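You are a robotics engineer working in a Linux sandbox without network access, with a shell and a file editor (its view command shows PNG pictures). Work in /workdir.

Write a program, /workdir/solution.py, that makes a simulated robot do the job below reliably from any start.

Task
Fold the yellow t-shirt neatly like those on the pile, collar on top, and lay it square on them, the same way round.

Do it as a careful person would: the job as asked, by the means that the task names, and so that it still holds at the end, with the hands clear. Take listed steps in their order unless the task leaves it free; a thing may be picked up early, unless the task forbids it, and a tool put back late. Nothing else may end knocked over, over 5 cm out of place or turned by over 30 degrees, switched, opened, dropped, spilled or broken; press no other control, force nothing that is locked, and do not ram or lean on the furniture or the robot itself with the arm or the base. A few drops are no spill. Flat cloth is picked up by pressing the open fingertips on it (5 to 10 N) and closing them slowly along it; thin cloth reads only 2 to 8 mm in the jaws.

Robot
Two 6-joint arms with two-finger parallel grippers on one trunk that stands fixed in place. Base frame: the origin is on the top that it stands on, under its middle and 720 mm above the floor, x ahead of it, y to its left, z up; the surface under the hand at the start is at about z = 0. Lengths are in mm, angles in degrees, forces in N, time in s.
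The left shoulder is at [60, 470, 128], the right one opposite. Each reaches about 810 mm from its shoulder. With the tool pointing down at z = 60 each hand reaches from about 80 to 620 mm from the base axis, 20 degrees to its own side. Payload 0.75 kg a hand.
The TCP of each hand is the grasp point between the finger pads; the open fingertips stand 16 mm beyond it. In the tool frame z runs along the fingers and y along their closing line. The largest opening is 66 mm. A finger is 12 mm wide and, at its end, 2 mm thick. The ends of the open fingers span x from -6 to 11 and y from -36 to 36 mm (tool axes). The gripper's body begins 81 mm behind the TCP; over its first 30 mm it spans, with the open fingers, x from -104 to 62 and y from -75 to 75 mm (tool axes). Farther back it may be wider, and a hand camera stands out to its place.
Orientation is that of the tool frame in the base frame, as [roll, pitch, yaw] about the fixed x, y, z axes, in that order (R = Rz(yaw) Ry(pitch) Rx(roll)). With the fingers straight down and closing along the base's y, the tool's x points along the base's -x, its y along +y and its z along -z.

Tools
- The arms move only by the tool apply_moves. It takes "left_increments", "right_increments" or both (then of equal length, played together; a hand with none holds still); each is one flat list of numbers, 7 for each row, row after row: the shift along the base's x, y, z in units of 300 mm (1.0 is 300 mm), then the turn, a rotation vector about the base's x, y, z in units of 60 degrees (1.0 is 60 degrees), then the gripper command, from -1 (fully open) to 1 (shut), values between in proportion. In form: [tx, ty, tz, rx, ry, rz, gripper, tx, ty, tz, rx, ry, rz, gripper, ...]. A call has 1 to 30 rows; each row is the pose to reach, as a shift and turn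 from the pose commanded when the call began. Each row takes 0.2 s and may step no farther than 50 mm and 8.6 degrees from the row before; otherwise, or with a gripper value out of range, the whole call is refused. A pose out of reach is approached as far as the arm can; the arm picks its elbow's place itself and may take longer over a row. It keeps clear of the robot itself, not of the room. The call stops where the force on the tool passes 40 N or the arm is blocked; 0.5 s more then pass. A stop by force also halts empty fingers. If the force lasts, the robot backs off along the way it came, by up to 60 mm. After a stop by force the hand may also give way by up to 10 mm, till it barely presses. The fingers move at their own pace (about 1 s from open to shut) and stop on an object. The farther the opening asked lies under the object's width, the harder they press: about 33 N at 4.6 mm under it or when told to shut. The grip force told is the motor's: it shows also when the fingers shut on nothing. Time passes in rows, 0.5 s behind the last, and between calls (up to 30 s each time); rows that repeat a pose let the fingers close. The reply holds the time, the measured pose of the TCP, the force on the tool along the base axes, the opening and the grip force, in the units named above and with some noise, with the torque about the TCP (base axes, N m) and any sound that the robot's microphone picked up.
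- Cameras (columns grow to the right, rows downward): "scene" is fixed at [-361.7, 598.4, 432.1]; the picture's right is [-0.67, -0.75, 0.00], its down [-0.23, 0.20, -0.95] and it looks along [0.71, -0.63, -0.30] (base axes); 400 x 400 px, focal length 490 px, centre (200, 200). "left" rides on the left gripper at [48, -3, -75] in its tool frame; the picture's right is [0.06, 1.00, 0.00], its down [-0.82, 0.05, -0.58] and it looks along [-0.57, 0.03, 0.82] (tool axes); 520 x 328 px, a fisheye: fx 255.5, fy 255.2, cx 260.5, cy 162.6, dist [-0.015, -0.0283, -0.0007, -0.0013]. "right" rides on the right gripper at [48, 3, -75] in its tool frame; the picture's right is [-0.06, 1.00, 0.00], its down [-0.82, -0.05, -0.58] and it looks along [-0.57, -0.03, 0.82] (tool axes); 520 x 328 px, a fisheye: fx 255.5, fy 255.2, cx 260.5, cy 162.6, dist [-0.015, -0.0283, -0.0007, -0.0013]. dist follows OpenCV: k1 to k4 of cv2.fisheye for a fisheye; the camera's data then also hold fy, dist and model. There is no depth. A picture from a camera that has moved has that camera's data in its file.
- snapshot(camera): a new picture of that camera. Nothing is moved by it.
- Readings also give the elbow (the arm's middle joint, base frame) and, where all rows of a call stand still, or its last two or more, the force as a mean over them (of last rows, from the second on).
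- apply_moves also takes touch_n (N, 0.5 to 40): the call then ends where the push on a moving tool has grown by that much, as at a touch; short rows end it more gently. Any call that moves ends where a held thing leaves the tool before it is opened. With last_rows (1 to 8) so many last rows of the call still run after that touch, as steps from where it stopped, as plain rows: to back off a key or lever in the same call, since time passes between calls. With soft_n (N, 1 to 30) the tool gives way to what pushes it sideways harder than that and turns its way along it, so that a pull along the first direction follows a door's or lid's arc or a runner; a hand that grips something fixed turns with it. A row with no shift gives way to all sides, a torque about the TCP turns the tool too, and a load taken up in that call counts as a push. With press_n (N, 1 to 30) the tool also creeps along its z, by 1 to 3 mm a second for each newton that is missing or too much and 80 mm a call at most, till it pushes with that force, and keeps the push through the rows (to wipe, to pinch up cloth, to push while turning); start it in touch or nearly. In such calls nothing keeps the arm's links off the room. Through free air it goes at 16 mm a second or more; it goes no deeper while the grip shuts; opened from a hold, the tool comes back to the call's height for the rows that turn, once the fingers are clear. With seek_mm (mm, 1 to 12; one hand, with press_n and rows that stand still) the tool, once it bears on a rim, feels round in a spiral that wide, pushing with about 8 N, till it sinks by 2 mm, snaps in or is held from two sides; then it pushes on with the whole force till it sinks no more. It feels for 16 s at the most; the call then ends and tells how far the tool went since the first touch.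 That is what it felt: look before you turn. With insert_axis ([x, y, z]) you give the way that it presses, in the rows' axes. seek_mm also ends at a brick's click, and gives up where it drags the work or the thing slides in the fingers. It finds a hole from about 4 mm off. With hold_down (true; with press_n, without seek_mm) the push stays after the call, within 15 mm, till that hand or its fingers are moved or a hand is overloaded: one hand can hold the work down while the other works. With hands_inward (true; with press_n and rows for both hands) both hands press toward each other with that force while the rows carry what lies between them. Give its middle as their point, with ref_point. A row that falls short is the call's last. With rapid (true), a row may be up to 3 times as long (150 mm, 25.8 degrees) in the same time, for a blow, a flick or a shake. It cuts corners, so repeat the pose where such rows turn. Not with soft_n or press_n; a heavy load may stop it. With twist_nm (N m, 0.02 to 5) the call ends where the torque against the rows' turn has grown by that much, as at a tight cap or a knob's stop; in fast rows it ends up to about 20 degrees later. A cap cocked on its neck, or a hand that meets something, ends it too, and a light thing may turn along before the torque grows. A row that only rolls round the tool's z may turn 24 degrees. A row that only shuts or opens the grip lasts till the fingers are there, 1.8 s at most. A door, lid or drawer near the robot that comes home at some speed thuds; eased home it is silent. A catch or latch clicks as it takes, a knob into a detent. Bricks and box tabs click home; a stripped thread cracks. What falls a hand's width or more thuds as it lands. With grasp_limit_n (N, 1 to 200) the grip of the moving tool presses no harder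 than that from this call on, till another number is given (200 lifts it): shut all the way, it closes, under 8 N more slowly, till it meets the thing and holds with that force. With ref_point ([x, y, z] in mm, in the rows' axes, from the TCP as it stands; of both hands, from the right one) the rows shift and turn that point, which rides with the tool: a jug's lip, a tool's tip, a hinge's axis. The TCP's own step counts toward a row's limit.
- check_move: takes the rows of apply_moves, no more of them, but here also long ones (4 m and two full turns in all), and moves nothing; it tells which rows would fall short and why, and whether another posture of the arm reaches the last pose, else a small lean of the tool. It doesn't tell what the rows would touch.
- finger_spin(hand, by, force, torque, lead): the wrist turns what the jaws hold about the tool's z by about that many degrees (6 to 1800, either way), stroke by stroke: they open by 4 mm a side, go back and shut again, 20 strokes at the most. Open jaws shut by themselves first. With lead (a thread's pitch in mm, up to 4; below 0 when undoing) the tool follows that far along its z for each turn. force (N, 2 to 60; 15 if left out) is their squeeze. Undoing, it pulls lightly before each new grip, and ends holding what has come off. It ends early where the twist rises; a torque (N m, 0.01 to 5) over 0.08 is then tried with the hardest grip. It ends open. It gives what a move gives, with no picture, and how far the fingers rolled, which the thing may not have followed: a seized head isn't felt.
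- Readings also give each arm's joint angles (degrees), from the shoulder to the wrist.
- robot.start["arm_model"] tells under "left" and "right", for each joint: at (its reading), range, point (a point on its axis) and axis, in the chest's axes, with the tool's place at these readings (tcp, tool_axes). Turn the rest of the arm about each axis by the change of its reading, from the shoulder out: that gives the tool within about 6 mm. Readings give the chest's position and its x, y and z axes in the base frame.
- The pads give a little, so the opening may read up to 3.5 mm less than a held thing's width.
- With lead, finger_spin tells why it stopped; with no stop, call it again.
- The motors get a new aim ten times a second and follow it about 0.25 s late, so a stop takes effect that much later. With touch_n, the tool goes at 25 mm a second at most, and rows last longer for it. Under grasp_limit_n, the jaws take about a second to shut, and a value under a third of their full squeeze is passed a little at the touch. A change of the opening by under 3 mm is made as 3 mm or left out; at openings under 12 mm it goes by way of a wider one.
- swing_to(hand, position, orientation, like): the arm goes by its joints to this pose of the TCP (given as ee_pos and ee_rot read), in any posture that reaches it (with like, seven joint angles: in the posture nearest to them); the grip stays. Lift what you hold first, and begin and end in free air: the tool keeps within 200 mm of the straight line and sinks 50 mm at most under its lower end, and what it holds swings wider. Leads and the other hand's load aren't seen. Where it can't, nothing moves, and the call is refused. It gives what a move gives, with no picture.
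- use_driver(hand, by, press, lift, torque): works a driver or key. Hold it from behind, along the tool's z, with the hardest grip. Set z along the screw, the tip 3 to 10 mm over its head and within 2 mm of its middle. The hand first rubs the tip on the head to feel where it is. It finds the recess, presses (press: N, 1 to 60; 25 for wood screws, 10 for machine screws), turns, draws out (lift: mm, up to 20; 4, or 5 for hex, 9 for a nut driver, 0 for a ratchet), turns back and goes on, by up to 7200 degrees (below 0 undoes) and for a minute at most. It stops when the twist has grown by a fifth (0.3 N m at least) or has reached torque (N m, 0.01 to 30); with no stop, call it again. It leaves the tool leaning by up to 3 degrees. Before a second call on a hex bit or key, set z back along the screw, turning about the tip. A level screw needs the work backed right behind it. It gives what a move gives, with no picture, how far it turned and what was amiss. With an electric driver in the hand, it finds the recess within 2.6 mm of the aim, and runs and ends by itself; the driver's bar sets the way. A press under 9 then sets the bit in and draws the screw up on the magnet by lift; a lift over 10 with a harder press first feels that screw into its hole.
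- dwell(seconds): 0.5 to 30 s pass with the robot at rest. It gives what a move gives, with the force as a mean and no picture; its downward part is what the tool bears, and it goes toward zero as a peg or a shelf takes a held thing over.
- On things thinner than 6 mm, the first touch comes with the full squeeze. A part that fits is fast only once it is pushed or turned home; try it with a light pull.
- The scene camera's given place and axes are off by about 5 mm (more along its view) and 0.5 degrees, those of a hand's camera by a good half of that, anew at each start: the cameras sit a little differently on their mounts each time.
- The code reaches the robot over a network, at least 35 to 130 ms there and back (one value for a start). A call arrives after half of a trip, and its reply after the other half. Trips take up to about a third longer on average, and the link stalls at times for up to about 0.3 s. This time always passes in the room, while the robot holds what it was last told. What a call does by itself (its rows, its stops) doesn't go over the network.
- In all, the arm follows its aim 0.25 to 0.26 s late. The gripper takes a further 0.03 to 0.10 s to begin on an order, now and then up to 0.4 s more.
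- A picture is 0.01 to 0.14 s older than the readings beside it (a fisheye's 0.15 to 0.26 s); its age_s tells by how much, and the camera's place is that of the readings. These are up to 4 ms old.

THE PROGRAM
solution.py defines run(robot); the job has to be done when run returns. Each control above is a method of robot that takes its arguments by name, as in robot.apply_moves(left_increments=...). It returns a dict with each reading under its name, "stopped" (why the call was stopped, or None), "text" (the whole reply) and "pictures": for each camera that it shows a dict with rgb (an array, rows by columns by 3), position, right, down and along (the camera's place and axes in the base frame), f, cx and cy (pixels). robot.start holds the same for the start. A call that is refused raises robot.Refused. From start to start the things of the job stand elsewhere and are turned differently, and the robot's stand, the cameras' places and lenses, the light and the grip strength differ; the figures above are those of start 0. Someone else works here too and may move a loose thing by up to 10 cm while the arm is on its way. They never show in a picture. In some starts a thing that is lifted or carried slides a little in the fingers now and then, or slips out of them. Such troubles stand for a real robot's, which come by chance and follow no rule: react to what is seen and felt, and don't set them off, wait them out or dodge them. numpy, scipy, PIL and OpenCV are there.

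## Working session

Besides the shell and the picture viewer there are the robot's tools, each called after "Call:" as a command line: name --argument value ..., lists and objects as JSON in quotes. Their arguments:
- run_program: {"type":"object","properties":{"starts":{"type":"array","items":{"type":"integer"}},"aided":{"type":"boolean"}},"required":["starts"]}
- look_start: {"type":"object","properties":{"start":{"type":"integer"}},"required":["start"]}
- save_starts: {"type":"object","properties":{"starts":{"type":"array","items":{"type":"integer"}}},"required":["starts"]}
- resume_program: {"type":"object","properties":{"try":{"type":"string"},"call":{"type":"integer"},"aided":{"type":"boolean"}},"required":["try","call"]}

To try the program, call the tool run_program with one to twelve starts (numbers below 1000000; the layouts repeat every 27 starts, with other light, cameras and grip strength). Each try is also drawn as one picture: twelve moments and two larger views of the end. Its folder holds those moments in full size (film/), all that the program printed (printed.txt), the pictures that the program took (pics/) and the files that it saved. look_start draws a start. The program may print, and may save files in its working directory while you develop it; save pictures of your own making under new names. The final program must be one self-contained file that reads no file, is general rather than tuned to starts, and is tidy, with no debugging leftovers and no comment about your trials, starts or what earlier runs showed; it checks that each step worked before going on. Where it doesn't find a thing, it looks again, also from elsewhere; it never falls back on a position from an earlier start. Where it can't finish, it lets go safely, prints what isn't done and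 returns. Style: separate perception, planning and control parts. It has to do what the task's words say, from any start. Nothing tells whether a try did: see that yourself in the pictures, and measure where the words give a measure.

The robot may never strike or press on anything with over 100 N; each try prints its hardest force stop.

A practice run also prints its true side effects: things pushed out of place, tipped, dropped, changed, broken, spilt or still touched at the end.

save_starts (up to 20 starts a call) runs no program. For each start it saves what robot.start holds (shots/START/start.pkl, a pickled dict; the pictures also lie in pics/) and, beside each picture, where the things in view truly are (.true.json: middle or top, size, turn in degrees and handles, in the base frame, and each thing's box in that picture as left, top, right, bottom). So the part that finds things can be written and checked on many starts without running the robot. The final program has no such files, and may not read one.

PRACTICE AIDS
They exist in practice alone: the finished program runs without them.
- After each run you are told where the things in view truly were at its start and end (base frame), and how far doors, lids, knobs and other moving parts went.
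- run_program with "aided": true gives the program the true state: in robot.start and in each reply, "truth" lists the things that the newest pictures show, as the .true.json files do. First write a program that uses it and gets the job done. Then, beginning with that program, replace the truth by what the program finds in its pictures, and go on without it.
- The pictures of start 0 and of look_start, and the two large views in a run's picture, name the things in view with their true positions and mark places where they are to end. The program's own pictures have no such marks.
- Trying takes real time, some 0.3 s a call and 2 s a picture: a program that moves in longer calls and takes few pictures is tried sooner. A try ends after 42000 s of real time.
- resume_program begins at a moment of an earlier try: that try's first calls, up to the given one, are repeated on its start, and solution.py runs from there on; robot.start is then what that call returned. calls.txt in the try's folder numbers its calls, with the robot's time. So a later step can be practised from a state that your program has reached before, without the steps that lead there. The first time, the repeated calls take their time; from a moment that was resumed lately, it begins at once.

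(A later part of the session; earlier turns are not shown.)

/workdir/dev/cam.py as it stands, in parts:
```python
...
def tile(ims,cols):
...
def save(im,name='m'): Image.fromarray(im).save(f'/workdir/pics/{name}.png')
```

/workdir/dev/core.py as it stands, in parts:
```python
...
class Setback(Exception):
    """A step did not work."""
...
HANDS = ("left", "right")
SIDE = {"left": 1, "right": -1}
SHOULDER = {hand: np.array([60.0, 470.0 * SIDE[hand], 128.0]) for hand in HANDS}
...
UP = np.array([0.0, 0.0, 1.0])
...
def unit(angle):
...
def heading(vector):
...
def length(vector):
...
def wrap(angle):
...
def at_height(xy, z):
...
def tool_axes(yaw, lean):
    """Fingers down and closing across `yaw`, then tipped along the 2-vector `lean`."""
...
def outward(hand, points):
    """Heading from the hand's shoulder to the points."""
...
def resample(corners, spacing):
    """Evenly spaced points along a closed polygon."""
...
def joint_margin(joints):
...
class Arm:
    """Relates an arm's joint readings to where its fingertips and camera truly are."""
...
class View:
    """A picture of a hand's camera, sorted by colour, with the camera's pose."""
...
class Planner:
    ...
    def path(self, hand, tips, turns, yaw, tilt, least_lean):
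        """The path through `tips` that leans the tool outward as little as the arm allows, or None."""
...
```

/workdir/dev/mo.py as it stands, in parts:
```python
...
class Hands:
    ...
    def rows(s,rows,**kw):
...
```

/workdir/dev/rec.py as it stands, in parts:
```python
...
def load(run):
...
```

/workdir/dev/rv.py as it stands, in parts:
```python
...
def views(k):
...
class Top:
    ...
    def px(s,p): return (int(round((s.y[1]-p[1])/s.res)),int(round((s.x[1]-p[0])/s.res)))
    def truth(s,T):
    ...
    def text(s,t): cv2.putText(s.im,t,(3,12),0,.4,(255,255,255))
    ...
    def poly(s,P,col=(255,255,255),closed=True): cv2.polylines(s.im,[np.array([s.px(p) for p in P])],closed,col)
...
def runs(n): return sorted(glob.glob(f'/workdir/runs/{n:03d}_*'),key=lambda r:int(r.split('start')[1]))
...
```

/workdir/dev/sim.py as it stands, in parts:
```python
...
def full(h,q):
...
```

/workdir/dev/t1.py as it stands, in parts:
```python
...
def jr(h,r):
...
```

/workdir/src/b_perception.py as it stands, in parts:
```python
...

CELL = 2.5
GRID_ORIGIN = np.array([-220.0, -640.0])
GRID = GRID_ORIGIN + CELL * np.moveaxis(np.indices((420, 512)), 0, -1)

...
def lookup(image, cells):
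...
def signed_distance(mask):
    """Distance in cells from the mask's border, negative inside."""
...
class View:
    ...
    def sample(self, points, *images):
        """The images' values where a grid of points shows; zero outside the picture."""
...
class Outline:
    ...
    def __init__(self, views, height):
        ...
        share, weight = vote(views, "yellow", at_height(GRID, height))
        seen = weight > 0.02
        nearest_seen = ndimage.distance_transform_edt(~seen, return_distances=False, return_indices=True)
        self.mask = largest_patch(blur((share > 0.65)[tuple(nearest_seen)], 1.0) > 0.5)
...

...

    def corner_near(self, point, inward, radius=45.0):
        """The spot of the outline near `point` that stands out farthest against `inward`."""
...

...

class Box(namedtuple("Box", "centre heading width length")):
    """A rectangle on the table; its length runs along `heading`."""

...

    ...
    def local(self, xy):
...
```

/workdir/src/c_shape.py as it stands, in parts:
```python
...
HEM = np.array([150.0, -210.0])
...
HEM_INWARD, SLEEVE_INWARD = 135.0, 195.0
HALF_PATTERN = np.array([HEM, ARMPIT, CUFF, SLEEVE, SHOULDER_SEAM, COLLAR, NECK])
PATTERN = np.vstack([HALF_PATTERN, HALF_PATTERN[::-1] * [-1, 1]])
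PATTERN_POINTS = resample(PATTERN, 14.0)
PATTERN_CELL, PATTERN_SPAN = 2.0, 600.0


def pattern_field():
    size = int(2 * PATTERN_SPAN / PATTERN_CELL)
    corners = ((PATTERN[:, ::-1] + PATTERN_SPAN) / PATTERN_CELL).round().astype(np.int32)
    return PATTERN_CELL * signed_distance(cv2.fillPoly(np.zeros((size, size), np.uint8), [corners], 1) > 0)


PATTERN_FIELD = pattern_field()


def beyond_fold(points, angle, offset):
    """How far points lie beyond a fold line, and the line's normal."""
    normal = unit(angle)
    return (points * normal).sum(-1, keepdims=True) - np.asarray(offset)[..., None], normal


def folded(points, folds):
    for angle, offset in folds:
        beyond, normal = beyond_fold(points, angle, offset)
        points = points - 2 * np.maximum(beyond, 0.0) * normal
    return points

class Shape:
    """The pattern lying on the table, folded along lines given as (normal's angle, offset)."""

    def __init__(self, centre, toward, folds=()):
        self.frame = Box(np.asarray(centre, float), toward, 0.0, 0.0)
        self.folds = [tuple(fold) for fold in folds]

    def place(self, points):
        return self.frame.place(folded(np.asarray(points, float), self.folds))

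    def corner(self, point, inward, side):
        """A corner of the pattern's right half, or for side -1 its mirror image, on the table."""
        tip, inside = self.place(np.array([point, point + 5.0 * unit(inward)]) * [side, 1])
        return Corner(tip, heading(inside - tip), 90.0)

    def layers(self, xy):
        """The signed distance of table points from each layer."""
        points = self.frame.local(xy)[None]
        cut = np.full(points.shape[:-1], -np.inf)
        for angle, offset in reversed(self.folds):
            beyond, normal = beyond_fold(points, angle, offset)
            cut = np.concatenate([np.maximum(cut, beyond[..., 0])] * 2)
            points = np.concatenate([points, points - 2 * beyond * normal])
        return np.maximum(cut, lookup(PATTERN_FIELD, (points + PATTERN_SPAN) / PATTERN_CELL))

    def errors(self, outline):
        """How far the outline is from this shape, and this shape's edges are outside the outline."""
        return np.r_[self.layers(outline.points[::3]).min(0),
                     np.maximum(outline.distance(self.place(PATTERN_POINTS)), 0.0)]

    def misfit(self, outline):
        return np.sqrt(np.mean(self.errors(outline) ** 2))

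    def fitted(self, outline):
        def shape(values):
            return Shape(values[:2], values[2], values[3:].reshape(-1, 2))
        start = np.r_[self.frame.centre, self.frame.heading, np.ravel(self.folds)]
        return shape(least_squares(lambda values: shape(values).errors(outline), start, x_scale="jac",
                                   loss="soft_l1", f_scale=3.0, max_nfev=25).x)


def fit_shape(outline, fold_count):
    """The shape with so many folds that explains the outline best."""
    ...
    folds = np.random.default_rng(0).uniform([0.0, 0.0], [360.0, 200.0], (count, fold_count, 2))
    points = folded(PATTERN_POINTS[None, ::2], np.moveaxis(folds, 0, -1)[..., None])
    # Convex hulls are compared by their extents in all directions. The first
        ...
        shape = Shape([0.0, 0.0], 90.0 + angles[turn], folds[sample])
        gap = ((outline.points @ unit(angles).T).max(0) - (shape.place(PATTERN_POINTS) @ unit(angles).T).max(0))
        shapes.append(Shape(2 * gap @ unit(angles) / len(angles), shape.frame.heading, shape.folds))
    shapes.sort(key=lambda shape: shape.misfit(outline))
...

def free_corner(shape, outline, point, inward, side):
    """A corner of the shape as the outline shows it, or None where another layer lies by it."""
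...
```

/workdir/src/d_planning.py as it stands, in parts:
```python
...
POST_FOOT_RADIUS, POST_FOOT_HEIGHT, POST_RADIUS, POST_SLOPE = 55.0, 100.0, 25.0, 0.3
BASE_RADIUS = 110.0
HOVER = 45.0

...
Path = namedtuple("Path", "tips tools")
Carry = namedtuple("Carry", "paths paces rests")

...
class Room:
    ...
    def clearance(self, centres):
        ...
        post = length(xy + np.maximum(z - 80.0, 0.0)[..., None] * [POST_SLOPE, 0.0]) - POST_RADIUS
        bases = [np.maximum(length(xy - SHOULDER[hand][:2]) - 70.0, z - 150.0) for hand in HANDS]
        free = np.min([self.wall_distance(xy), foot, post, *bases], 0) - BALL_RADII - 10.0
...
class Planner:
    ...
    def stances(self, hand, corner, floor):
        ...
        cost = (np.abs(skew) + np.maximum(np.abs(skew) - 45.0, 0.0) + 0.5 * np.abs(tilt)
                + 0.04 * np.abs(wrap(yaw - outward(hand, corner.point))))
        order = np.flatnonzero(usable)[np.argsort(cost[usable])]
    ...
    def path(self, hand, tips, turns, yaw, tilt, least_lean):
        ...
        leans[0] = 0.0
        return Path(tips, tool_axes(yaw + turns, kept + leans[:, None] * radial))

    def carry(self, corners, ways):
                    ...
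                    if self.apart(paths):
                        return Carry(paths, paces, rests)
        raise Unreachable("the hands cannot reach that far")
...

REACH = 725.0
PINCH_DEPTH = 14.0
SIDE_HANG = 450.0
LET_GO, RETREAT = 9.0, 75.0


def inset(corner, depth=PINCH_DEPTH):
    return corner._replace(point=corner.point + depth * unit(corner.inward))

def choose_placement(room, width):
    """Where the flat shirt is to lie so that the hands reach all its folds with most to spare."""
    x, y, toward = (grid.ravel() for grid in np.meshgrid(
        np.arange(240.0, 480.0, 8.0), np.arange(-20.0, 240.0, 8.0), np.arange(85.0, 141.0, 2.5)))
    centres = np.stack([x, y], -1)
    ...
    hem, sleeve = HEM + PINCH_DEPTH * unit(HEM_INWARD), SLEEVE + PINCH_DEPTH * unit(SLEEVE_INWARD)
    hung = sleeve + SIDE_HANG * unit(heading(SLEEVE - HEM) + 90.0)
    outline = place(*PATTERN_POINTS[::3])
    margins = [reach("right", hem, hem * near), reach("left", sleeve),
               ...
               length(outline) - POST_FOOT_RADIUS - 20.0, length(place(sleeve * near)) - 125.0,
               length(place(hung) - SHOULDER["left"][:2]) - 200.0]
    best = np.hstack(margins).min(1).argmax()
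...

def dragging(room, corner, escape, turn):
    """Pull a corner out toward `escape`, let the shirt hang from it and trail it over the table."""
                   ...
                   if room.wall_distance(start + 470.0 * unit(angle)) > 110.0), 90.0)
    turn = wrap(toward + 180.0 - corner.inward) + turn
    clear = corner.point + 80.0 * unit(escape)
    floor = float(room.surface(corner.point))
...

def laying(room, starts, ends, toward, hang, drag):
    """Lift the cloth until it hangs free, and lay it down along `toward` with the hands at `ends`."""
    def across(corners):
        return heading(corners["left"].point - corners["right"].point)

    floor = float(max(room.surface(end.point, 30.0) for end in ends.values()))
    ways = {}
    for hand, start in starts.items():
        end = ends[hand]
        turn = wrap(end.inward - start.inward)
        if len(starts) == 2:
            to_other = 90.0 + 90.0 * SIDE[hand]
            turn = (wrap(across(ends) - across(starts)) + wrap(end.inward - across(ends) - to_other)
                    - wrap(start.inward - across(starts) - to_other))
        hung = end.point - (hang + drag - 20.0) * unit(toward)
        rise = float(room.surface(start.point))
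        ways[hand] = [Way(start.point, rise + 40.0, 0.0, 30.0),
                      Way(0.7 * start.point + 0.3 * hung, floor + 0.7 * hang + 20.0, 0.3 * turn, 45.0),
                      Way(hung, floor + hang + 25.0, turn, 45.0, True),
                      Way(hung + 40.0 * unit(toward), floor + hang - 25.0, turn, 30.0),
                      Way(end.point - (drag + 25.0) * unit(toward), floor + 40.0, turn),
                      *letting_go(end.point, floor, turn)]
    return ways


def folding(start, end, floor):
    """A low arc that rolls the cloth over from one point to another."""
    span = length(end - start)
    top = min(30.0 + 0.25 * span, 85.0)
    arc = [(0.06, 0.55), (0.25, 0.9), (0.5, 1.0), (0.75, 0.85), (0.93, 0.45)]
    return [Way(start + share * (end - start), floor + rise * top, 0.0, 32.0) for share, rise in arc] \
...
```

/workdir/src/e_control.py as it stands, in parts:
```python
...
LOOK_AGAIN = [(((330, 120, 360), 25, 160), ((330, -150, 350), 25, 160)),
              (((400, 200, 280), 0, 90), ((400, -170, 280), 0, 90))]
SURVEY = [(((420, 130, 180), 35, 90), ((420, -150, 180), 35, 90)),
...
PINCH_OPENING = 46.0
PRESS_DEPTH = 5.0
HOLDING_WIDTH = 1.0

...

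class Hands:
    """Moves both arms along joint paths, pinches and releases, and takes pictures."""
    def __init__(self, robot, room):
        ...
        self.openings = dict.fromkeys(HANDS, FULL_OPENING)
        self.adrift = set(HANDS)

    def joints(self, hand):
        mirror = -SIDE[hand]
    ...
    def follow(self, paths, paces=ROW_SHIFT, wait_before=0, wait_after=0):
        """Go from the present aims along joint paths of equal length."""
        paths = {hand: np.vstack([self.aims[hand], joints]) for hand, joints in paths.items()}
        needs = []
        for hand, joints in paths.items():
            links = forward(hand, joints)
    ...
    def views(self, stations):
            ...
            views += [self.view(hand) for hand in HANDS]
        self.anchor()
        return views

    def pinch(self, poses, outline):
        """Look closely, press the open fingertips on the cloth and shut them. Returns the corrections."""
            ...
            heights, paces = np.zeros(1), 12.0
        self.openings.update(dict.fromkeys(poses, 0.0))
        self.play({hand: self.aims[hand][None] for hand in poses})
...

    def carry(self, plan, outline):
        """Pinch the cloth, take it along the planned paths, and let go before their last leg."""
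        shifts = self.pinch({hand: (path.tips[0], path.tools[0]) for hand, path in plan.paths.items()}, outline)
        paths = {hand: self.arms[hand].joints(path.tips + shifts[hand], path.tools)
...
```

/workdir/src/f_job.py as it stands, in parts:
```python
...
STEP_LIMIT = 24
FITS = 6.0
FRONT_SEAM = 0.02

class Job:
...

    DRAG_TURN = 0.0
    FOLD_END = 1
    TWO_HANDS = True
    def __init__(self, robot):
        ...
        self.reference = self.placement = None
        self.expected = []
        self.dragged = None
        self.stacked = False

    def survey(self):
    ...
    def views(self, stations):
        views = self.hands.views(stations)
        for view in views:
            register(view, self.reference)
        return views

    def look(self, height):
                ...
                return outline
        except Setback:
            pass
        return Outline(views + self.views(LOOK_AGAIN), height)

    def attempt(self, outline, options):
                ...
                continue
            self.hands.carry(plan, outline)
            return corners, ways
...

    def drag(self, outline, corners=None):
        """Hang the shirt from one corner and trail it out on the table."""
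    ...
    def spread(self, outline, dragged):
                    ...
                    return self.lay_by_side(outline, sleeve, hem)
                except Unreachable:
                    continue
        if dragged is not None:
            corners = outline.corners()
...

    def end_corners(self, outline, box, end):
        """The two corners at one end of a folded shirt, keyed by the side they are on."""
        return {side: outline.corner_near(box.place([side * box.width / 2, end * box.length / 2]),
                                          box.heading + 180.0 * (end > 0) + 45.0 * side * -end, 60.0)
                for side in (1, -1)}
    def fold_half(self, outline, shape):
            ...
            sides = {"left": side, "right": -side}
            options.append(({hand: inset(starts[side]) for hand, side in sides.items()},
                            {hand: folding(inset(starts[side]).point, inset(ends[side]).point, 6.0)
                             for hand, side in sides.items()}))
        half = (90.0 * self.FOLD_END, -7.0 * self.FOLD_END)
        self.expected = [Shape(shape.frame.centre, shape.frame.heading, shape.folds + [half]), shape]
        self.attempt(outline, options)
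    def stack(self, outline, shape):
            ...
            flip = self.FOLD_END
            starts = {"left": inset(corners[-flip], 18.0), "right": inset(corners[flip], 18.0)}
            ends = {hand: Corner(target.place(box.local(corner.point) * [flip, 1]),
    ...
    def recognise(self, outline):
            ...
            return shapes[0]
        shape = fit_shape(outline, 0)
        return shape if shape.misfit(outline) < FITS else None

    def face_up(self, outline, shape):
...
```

View /workdir/pics/a.png

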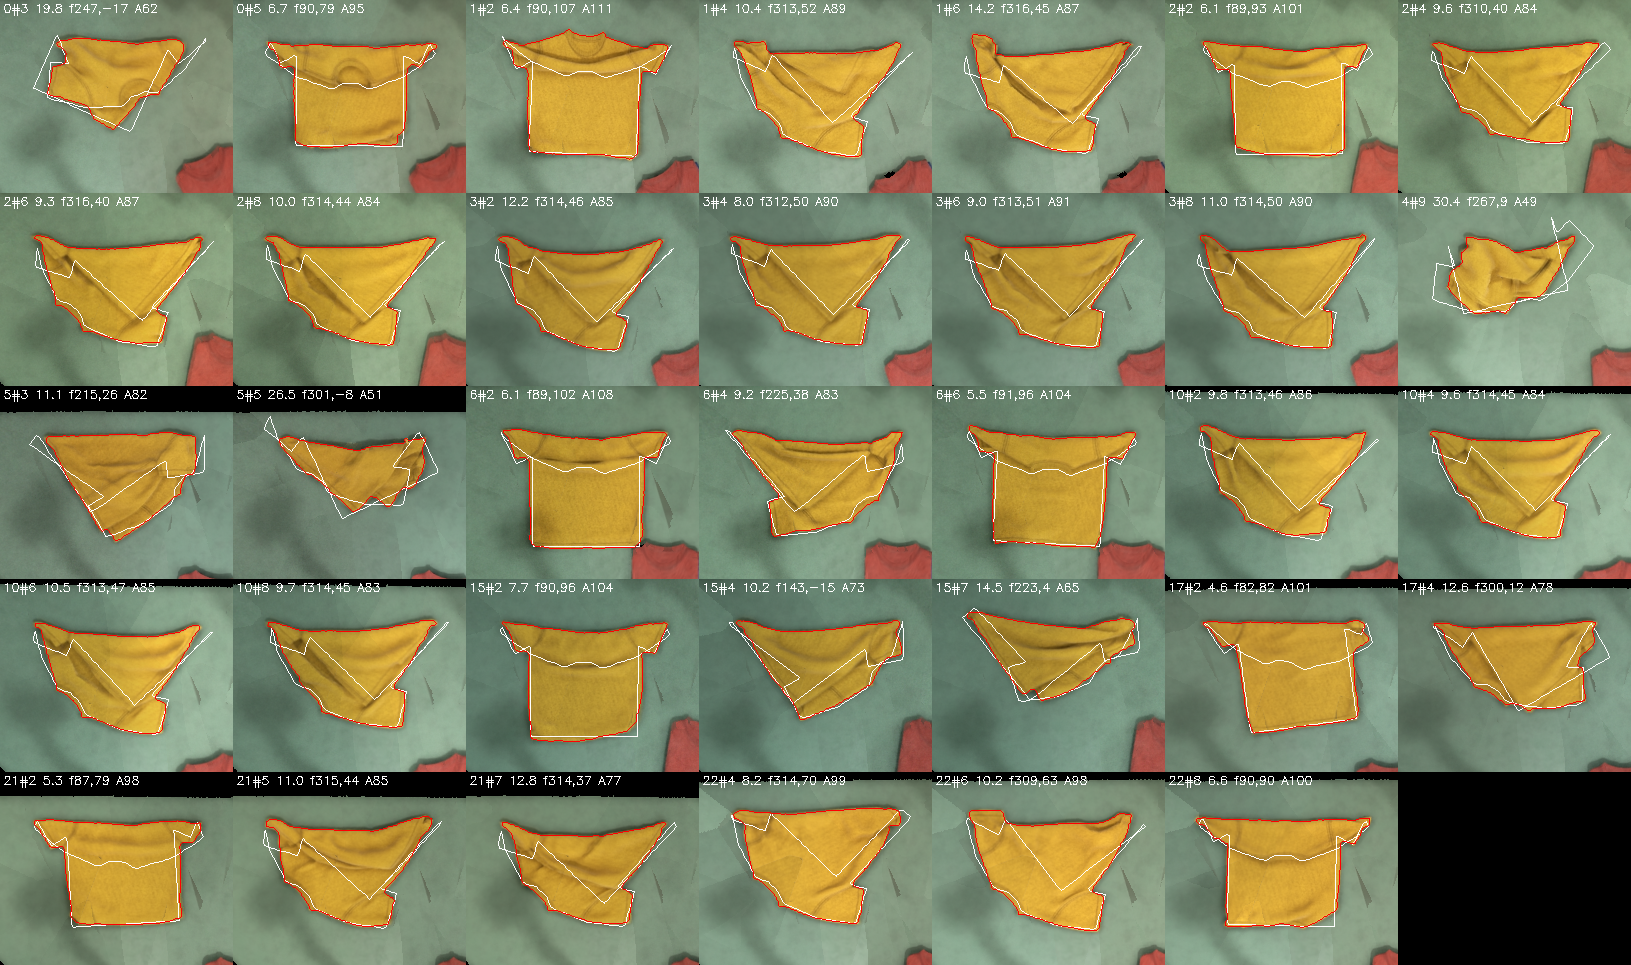

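```bash
cd /workdir/dev; cat >> rv.py <<'E'
def hovers(run):
    """(plan, hand, view, truth, look) of the close looks"""
    L=rec.load(run); out=[]; plan=None; left=[]
    for e in L:
        if e['kind']=='look': k=e
        elif e['kind']=='plan': plan=e; left=list(e['paths'])
        elif e['kind']=='call':
            if e['name']!='snapshot':
                read=e['reply']
                if any(v[-1]>.99 for n,v in e['args'].items() if 'increments' in n): left=[]
            elif e['args']['camera'] in left:
                h=e['args']['camera']; a=Arm(h); a.errors=k['errors'][h]; left.remove(h)
                out.append((plan,h,View(a,e['reply']['pictures'][h],jr(h,read)),k['truth'],k))
    return out
E
cat > /tmp/h.py <<'E'
import sys; sys.path.insert(0,'/workdir/dev')
from rv import *
ims=[];raw=[]
for r in runs(17):
    H=hovers(r)
    for plan,h,v,T,k in H[:3]:
        p=plan['paths'][h][0][0]
        t=Top([v],3,x=(p[0]-80,p[0]+80),y=(p[1]-80,p[1]+80),res=.8); t.poly(k['points'],(255,0,0)); t.truth(T); t.plan({'paths':{h:plan['paths'][h]}}); t.text(r.split('start')[1]+h); ims.append(t.im[:200,:200])
save(tile(ims,9),'a')
E
python3 /tmp/h.py
```

```text
(no output)
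```

View /workdir/pics/a.png

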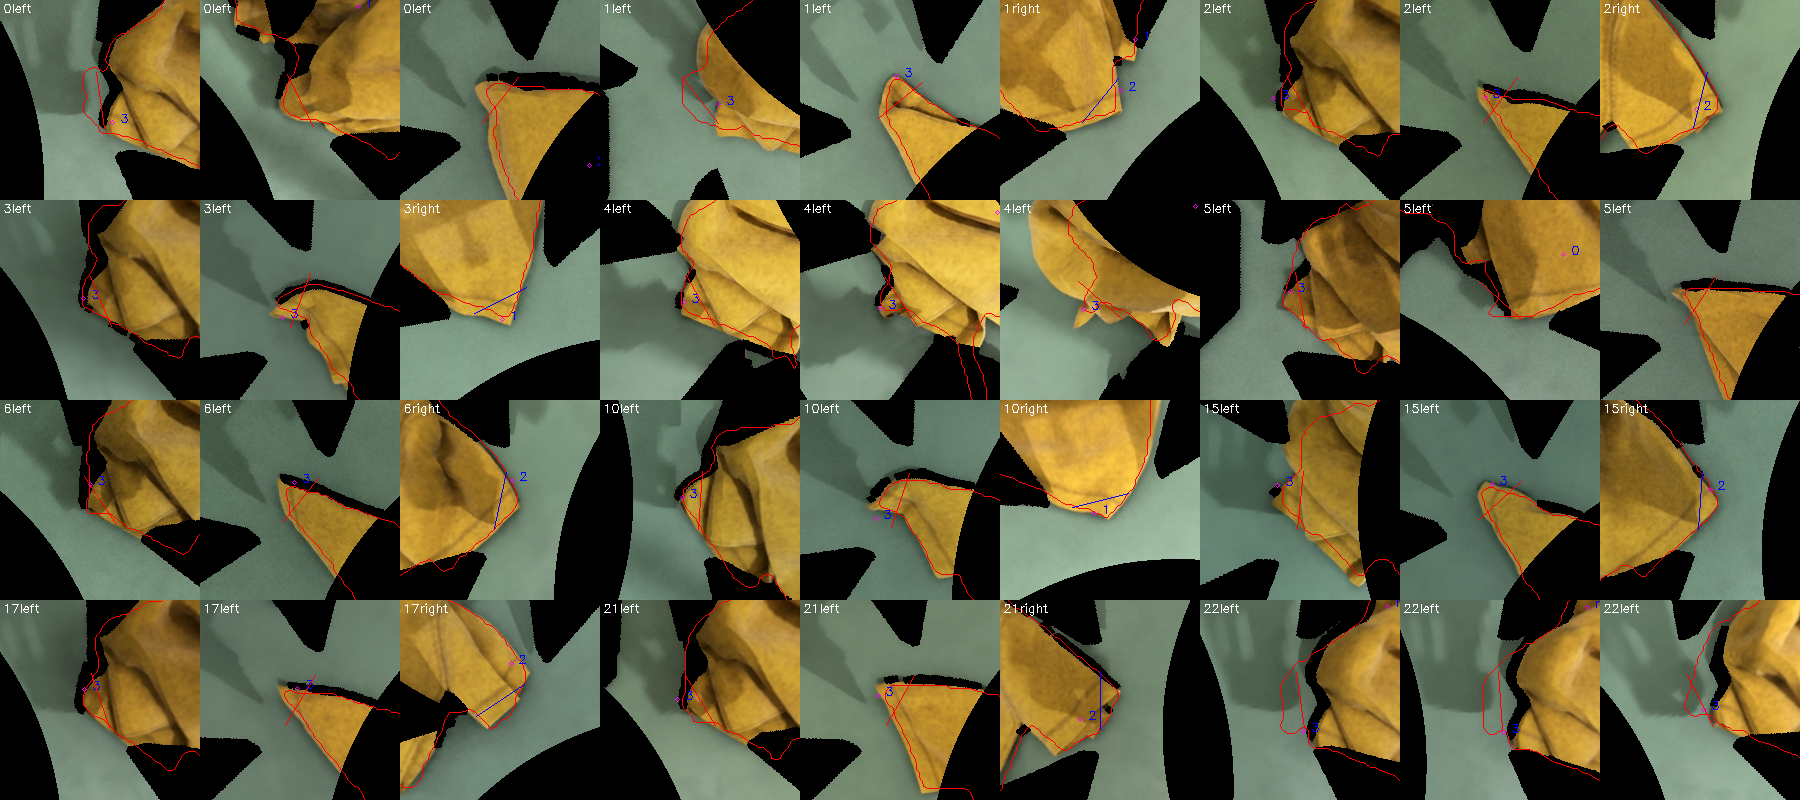

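```bash
cd /workdir; python3 - <<'E'
def edit(p,pairs):
    s=open(p).read()
    for a,b in pairs:
        if isinstance(a,tuple):
            i=s.index(a[0]); j=s.index(a[1],i) if a[1] else len(s); s=s[:i]+b+s[j:]
        else:
            assert a in s,a; s=s.replace(a,b)
    open(p,'w').write(s)
open('/workdir/dev/ed.py','w').write('''def edit(p,pairs):
    p='/workdir/src/'+p; s=open(p).read()
    for a,b in pairs:
        if isinstance(a,tuple):
            i=s.index(a[0]); j=s.index(a[1],i) if a[1] else len(s); s=s[:i]+b+s[j:]
        else:
            assert a in s,a; s=s.replace(a,b)
    open(p,'w').write(s)
''')
edit('src/b_perception.py',[
(('    def corner_near(','class Box('),'''    def corner_near(self, point, inward):
        """The spot to pinch where the outline stands out farthest against `inward` near `point`."""
        return Corner(pinch_spot(lambda xy: self.distance(xy) < 0, point, inward), inward, 90.0)


Corner = namedtuple("Corner", "point inward angle")


def pinch_spot(is_cloth, point, inward, radius=60.0, step=1.25):
    """The middle of the fingerful of cloth near `point` that stands out farthest against `inward`."""
    steps = np.arange(-radius, radius + step, step)
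    patch = point + np.stack(np.meshgrid(steps, steps, indexing="ij"), -1)
    cloth = patch[ndimage.binary_opening(is_cloth(patch), iterations=2)]
    count = int(FINGERFUL / step ** 2)
    if len(cloth) < 2 * count:
        raise Setback("the shirt is not where it was expected")
    for _ in range(3):
        depth = (cloth - point) @ unit(inward) + ((cloth - point) @ unit(inward + 90.0)) ** 2 / 100.0
        point = cloth[np.argsort(depth)[:count]].mean(0)
    return point


def close_look(view, fingers, corner, height):
    """Where a view from just above a corner shows the spot to pinch."""
    def is_cloth(xy):
        return view.sample(at_height(xy, height), view.yellow & ~fingers)[0] > 0.5

    spot = pinch_spot(is_cloth, corner.point, corner.inward)
    if length(spot - corner.point) > 25.0:
        raise Setback("the shirt is no longer where it was seen")
    return spot


'''),
('CELL = 2.5\n','CELL = 2.5\nFINGERFUL = 480.0\n'),
("seen = weight > 0.02\n","seen = weight > 0.04\n"),
])
edit('src/c_shape.py',[
(('HALF_PATTERN =','def beyond_fold'),'''PATTERN_CELL, PATTERN_SPAN = 2.0, 600.0


class Pattern:
    """A flat piece of cloth, given by the corners of its right half."""

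    def __init__(self, *half):
        corners = np.vstack([half, np.array(half[::-1]) * [-1, 1]])
        size = int(2 * PATTERN_SPAN / PATTERN_CELL)
        cells = ((corners[:, ::-1] + PATTERN_SPAN) / PATTERN_CELL).round().astype(np.int32)
        self.field = PATTERN_CELL * signed_distance(cv2.fillPoly(np.zeros((size, size), np.uint8), [cells], 1) > 0)
        self.points = resample(corners, 14.0)

    def distance(self, points):
        return lookup(self.field, (points + PATTERN_SPAN) / PATTERN_CELL)


SHIRT = Pattern(HEM, ARMPIT, CUFF, SLEEVE, SHOULDER_SEAM, COLLAR, NECK)
BODY = Pattern(HEM, SHOULDER_SEAM, COLLAR, NECK)


'''),
(('class Shape:','def fit_shape'),'''class Shape:
    """The shirt lying on the table, folded along lines given as (normal's angle, offset).

    At least the part `shown` of it lies spread out; the rest may be tucked in.
    """

    def __init__(self, centre, toward, folds=(), shown=BODY):
        self.frame = Box(np.asarray(centre, float), toward, 0.0, 0.0)
        self.folds, self.shown = [tuple(fold) for fold in folds], shown

    def place(self, points):
        return self.frame.place(folded(np.asarray(points, float), self.folds))

    def folded_along(self, fold):
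        return Shape(self.frame.centre, self.frame.heading, self.folds + [fold])

    def corner(self, point, inward, side):
        """A corner of the pattern's right half, or for side -1 its mirror image, on the table."""
        tip, inside = self.place(np.array([point, point + 5.0 * unit(inward)]) * [side, 1])
        return Corner(tip, heading(inside - tip), 90.0)

    def distance(self, xy, pattern):
        """The signed distance of table points from the folded pattern."""
        points = self.frame.local(xy)[None]
        cut = np.full(points.shape[:-1], -np.inf)
        for angle, offset in reversed(self.folds):
            beyond, normal = beyond_fold(points, angle, offset)
            cut = np.concatenate([np.maximum(cut, beyond[..., 0])] * 2)
            points = np.concatenate([points, points - 2 * beyond * normal])
        return np.maximum(cut, pattern.distance(points)).min(0)

    def errors(self, outline):
        """How far the outline is from this shape, and this shape's edges are outside the outline."""
        points = outline.points[::3]
        return np.r_[np.maximum(self.distance(points, SHIRT), 0.0) + np.minimum(self.distance(points, self.shown), 0.0),
                     np.maximum(outline.distance(self.place(self.shown.points)), 0.0)]

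    def misfit(self, outline):
        return np.sqrt(np.mean(self.errors(outline) ** 2))

    def fitted(self, outline):
        def shape(values):
            return Shape(values[:2], values[2], values[3:].reshape(-1, 2), self.shown)
        start = np.r_[self.frame.centre, self.frame.heading, np.ravel(self.folds)]
        return shape(least_squares(lambda values: shape(values).errors(outline), start, x_scale="jac",
                                   loss="soft_l1", f_scale=3.0, max_nfev=25).x)


'''),
("PATTERN_POINTS[None","SHIRT.points[None"),
("shape.place(PATTERN_POINTS)","shape.place(SHIRT.points)"),
("shape.frame.heading, shape.folds))","shape.frame.heading, shape.folds, SHIRT))"),
(('def free_corner',None),'''def open_pair(shape, outline, point, inward):
    """Where to pinch a corner of the pattern and its mirror image, or None unless both lie at the outline."""
    corners = [shape.corner(point, inward, side) for side in (1, -1)]
    if any(abs(outline.distance(corner.point)) > 35.0 for corner in corners):
        return None
    return [outline.corner_near(corner.point, corner.inward) for corner in corners]

'''),
])
edit('src/d_planning.py',[
("BASE_RADIUS = 110.0\n","BASE_RADIUS, BASE_HEIGHT = 85.0, 160.0\n"),
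("- 70.0, z - 150.0)","- BASE_RADIUS, z - BASE_HEIGHT)"),
('Carry = namedtuple("Carry", "paths paces rests")','Carry = namedtuple("Carry", "corners paths paces rests")'),
("return Carry(paths,","return Carry(corners, paths,"),
("""                + 0.04 * np.abs(wrap(yaw - outward(hand, corner.point))))""","""                + 0.08 * flip)"""),
("""        return Path(tips, tool_axes(yaw + turns, kept + leans[:, None] * radial))
""","""        path = Path(tips, tool_axes(yaw + turns, kept + leans[:, None] * radial))
        joints = self.arms[hand].joints(*path)
        return path if np.abs(np.diff(joints, axis=0)).max() < 30.0 and joint_margin(joints).min() > -3.0 else None
"""),
(("REACH = 725.0","def choose_placement"),'''REACH = 725.0
PINCH_DEPTH = 14.0
SLEEVE_HANG, HEM_HANG = 315.0, 410.0
LET_GO, RETREAT = 9.0, 75.0


'''),
("np.arange(85.0, 141.0, 2.5)","np.arange(85.0, 128.0, 2.5)"),
("    hung = sleeve + SIDE_HANG * unit(heading(SLEEVE - HEM) + 90.0)\n    outline = place(*PATTERN_POINTS[::3])","    hung = hem + [0.0, HEM_HANG + 20.0]\n    outline = place(*SHIRT.points[::3])"),
("""               length(place(hung) - SHOULDER["left"][:2]) - 200.0]""","""               reach("right", hung * near) - 10.0]"""),
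("def dragging(room, corner, escape, turn):","def dragging(room, corner, escape, extra_turn):"),
("corner.inward) + turn\n","corner.inward) + extra_turn\n"),
(("def laying(","def folding("),'''def laying(room, starts, ends, toward, hang, drag):
    """Lift the cloth until it hangs free, and lay it down along `toward` with the hands at `ends`."""
    def span(corners):
        points = [corners[hand].point for hand in HANDS if hand in corners]
        return np.mean(points, 0), 90.0 + wrap(heading(points[0] - points[-1]) - 90.0), length(points[0] - points[-1])

    floor = float(max(room.surface(end.point, 30.0) for end in ends.values()))
    run_up = (hang + drag - 20.0) * unit(toward)
    first, last = span(starts), span({hand: end._replace(point=end.point - run_up) for hand, end in ends.items()})
    ways = {}
    for hand, start in starts.items():
        end, to_other = ends[hand], 90.0 + 90.0 * SIDE[hand]
        turn = wrap(end.inward - start.inward)
        if len(starts) == 2:
            turn = last[1] - first[1] + wrap(end.inward - last[1] - to_other) - wrap(start.inward - first[1] - to_other)

        def on_the_way(share, rise):
            middle, across, gap = (a + share * (b - a) for a, b in zip(first, last))
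            return Way(middle + SIDE[hand] * gap / 2 * unit(across), floor + rise * (hang + 25.0), share * turn, 45.0,
                       share == 1.0)

        ways[hand] = [Way(start.point, float(room.surface(start.point)) + 40.0, 0.0, 30.0),
                      *(on_the_way(*stage) for stage in ((0.15, 0.55), (0.35, 0.9), (0.57, 1), (0.8, 1), (1, 1))),
                      Way(end.point - run_up + 40.0 * unit(toward), floor + hang - 25.0, turn, 30.0),
                      Way(end.point - (drag + 25.0) * unit(toward), floor + 40.0, turn),
                      *letting_go(end.point, floor, turn)]
    return ways


'''),
])
edit('src/e_control.py',[
("""              (((400, 200, 280), 0, 90), ((400, -170, 280), 0, 90))]""","""              (((400, 200, 280), 0, 90), ((400, -170, 280), 0, 90)),
              (((200, 290, 240), 0, 95), ((190, -290, 260), 0, 95))]"""),
("PRESS_DEPTH = 5.0\n",""),
("""        paths = {hand: np.vstack([self.aims[hand], joints]) for hand, joints in paths.items()}
        needs = []
""","""        paths = {hand: subdivided(np.vstack([self.aims[hand], joints]), 4) for hand, joints in paths.items()}
        paces, needs = np.repeat(paces, 4) if np.ndim(paces) else paces, []
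"""),
("class Hands:",'''def subdivided(rows, parts):
    steps = np.arange((len(rows) - 1) * parts + 1) / parts
    return np.stack([np.interp(steps, np.arange(len(rows)), column) for column in rows.T], -1)


def press_depth(hand, point):
    """How far to aim under the cloth for a push of some 8 N: the arm is softer the farther it reaches."""
    return np.clip(length(point[:2] - SHOULDER[hand][:2]) / 100.0, 2.5, 7.0)


class Hands:'''),
("        self.adrift = set(HANDS)\n","        self.adrift = set(HANDS)\n        self.fingers = {}\n"),
("        self.anchor()\n        return views","""        for view in views:
            self.fingers[view.arm.hand] = self.fingers.get(view.arm.hand, True) & ~view.open
        self.anchor()
        return views"""),
(("    def pinch(","        self.openings.update(dict.fromkeys(poses, 0.0))"),'''    def pinch(self, poses, corners, height):
        """Look closely, press the open fingertips on the cloth and shut them. Returns the corrections."""
        hovers = {hand: self.arms[hand].joints(tip + HOVER * UP, tool) for hand, (tip, tool) in poses.items()}
        self.travel({hand: joints - [0, 8, 0, 0, 0, 0] for hand, joints in hovers.items()}, hovers)
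        shifts, lags, goals, depths = {}, {}, {}, {}
        for hand, (tip, _) in poses.items():
            spot = close_look(self.view(hand), self.fingers[hand], corners[hand], height)
            shifts[hand], depths[hand] = at_height(spot - tip[:2], 0.0), press_depth(hand, tip)
            lags[hand] = self.tip(hand) - (tip + HOVER * UP)
            goals[hand] = tip + shifts[hand] - lags[hand] - depths[hand] * UP
        self.openings.update(dict.fromkeys(poses, PINCH_OPENING))
        heights, paces = np.array([25.0, 12.0, 0.0]), np.array([25.0, 13.0, 12.0])
        for _ in range(5):
            self.follow({hand: self.arms[hand].joints(goals[hand] + heights[:, None] * UP, tool)
                         for hand, (_, tool) in poses.items()}, paces)
            held_up = {hand: (self.tip(hand) - goals[hand] - lags[hand])[2] for hand in poses}
            if all(held_up[hand] > 0.55 * depths[hand] for hand in poses):
                break
            for hand in poses:
                goals[hand] = goals[hand] - (depths[hand] - held_up[hand]) * UP
            heights, paces = np.zeros(1), 12.0
'''),
("def carry(self, plan, outline):","def carry(self, plan, height):"),
("        shifts = self.pinch({hand: (path.tips[0], path.tools[0]) for hand, path in plan.paths.items()}, outline)","        poses = {hand: (path.tips[0], path.tools[0]) for hand, path in plan.paths.items()}\n        shifts = self.pinch(poses, plan.corners, height)"),
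])
edit('src/f_job.py',[
("FITS = 6.0\n","FITS, ROUGHLY_FITS = 6.0, 16.0\n"),
("    DRAG_TURN = 0.0\n",""),
("self.hands.carry(plan, outline)","self.hands.carry(plan, outline.height)"),
("""            except Setback:
                continue
            self.hands""","""            except Unreachable:
                continue
            self.hands"""),
(("    def drag(","    def end_corners"),'''    def drag(self, outline):
        """Hang the shirt from one corner and trail it out on the table."""
        def awkwardness(corner):
            return corner.angle + 0.8 * abs(wrap(outward("left", outline.centre) - corner.inward))

        corners = [outline.corner_near(*corner[:2]) for corner in sorted(outline.corners(), key=awkwardness)]
        options = (({hand: corner}, {hand: dragging(self.room, corner, corner.inward + 180.0 + swerve, more)})
                   for hand in HANDS[:1] for corner in corners
                   for swerve in (0.0, -45.0, 45.0, -90.0, 90.0) for more in (0.0, 360.0, -360.0))
        _, ways = self.attempt(outline, options)
        self.dragged = ways["left"][-1].point

    def lay_by_ends(self, outline, corners, gap):
        """Hold the shirt by two corners so far apart, and lay it out away from the robot."""
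        starts = dict(zip(HANDS, sorted(corners, key=lambda corner: -corner.point[1])))
        pile_side = max(self.room.pile.place([side * self.room.pile.width / 2, self.room.pile.length / 2])[1]
                        for side in (1, -1))
        middle = np.array([min(self.room.wall_distance(np.array([300.0, 0.0])) + 225.0, 590.0),
                           np.clip(pile_side + 185.0, 70.0, 130.0)])
        ends = {hand: Corner(middle + [0.0, SIDE[hand] * gap / 2], -105.0 * SIDE[hand], 90.0) for hand in HANDS}
        self.attempt(outline, ((starts, laying(self.room, starts, ends, 0.0, SLEEVE_HANG, drag))
                               for drag in (90.0, 40.0, 0.0)))

    def lay_by_hem(self, outline, shape, corners, turn_over):
        """Hold the shirt by its hem corners, and lay it flat in its place."""
        frame, gap = self.placement.frame, length(corners[0].point - corners[1].point) - 2.0
        ends = [Corner(frame.place([side * gap / 2, HEM[1] + 10.0]), frame.heading + 45.0 * side, 90.0)
                for side in (1, -1)]
        if turn_over:
            ends.reverse()
        orders = sorted(([0, 1], [1, 0]), key=lambda order: -corners[order[0]].point[1])
        pairs = [[{hand: pair[i] for hand, i in zip(HANDS, order)} for pair in (corners, ends)] for order in orders]
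        self.expected = [self.placement]
        self.attempt(outline, ((starts, laying(self.room, starts, ends, frame.heading + 180.0, HEM_HANG, drag))
                               for drag in (70.0, 45.0, 20.0, -10.0) for starts, ends in pairs))

    def spread(self, outline, dragged):
        """Take the next step toward a shirt that lies flat."""
        shape = fit_shape(outline, 1)
        try:
            if shape.misfit(outline) < ROUGHLY_FITS and dragged is None:
                hem = open_pair(shape, outline, HEM, HEM_INWARD)
                if hem and length(hem[0].point - hem[1].point) > 230.0:
                    return self.lay_by_hem(outline, shape, hem, True)
                sleeves = open_pair(shape, outline, SLEEVE, SLEEVE_INWARD)
                if sleeves:
                    return self.lay_by_ends(outline, sleeves, SLEEVE_GAP)
            if dragged is not None:
                corners = outline.corners()
                apex = min(corners, key=lambda corner: length(corner.point - dragged))
                tail = max(corners, key=lambda corner: length(corner.point - apex.point))
                ends = [outline.corner_near(*corner[:2]) for corner in (apex, tail)]
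                return self.lay_by_ends(outline, ends, min(length(ends[0].point - ends[1].point) + 10.0, SLEEVE_GAP))
        except Unreachable:
            pass
        self.drag(outline)

    def fold_side(self, outline, shape, side):
        corners = {"left": shape.corner(SLEEVE, SLEEVE_INWARD, side), "right": shape.corner(HEM, HEM_INWARD, side)}
        if outline.distance(shape.place((SLEEVE + ARMPIT) / 2 * [side, 1])) > 0.0:
            corners["left"] = shape.corner(SHOULDER_SEAM, 205.0, side)
        corners = {hand: outline.corner_near(*corner[:2]) for hand, corner in corners.items()}
        fold = (90.0 - 90.0 * side, self.room.pile.width / 2 + 2.0)
        ways = {hand: folding(corner.point, shape.frame.place(folded(shape.frame.local(corner.point), [fold])), 3.0)
                for hand, corner in corners.items()}
        self.expected = [shape.folded_along(fold), shape]
        self.attempt(outline, [(corners, ways)])

'''),
("box.heading + 180.0 * (end > 0) + 45.0 * side * -end, 60.0)","box.heading + 180.0 * (end > 0) + 45.0 * side * -end)"),
("inset(starts[side])","starts[side]"),("inset(ends[side])","ends[side]"),
("Shape(shape.frame.centre, shape.frame.heading, shape.folds + [half])","shape.folded_along(half)"),
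('''{"left": inset(corners[-flip], 18.0), "right": inset(corners[flip], 18.0)}''','''{"left": corners[-flip], "right": corners[flip]}'''),
("        shape = fit_shape(outline, 0)\n","        shape = fit_shape(outline, 0)\n        shape = Shape(shape.frame.centre, shape.frame.heading).fitted(outline)\n"),
("""            self.expected = []
            pairs = self.side_pairs(shape, outline)
            self.lay_by_side(outline, *pairs[0])
""","""            self.lay_by_hem(outline, shape, open_pair(shape, outline, HEM, HEM_INWARD), True)
"""),
])
edit('src/d_planning.py',[("SLEEVE_HANG, HEM_HANG","SLEEVE_GAP = 446.0\nSLEEVE_HANG, HEM_HANG")])
E
python3 dev/build.py; cd dev; cat > /tmp/h.py <<'E'
import sys; sys.path.insert(0,'/workdir/dev')
from rv import *
ims=[]
for r in runs(17):
    H=hovers(r)
    for plan,h,v,T,k in H[:5]:
        p=plan['paths'][h][0][0][:2]; V=views(k); o=Outline(V,3.); F=np.all([~x.open for x in V if x.arm.hand==h],0)
        c=min(o.corners(),key=lambda c:length(c.point-p)); c=o.corner_near(*c[:2])
        v.open=~F
        t=Top([v],3,x=(p[0]-60,p[0]+60),y=(p[1]-60,p[1]+60),res=.8); t.poly(o.points,(255,0,0)); t.truth(T); cv2.circle(t.im,t.px(c.point),2,(255,0,0))
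        try: q=close_look(v,F,c,3.); y=unit(c.inward+90); cv2.line(t.im,t.px(q-23*y),t.px(q+23*y),(0,0,255)); cv2.circle(t.im,t.px(q),2,(0,0,255))
        except Setback as e: cv2.putText(t.im,'X',(60,70),0,1,(255,0,0))
        t.text(r.split('start')[1]+h); ims.append(t.im[:150,:150])
save(tile(ims,10),'a')
E
python3 /tmp/h.py
```

```text
Traceback (most recent call last):
  File "/tmp/h.py", line 7, in <module>
    p=plan['paths'][h][0][0][:2]; V=views(k); o=Outline(V,3.); F=np.all([~x.open for x in V if x.arm.hand==h],0)
                                    ~~~~~^^^
  File "/workdir/dev/rv.py", line 26, in views
    k['V']=[View(arms[c],p,jr(c,r)) for c,p,r in k['snaps']]
                                                 ~^^^^^^^^^
KeyError: 'snaps'
```

View /workdir/pics/a.png

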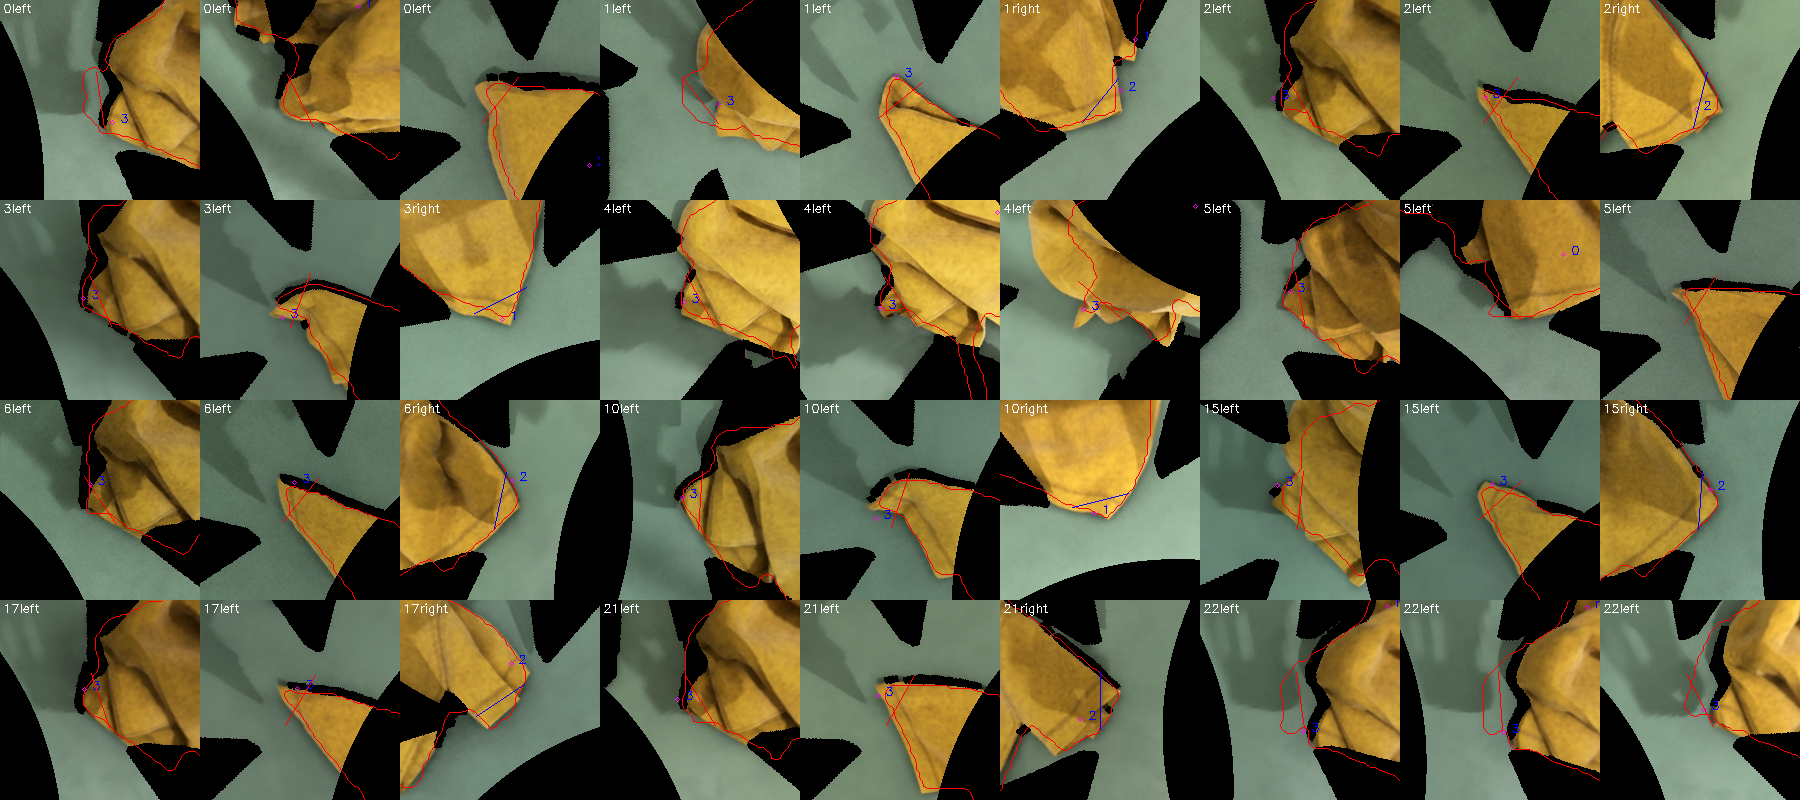

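```bash
cd /workdir/dev; sed -i "s/out=\[\]; plan=None; left=\[\]/out=[]; plan=None; left=[]; K=iter(looks(run))/; s/if e\['kind'\]=='look': k=e$/if e['kind']=='look': k=next(K)/" rv.py; python3 /tmp/h.py
```

```text
(no output)
```

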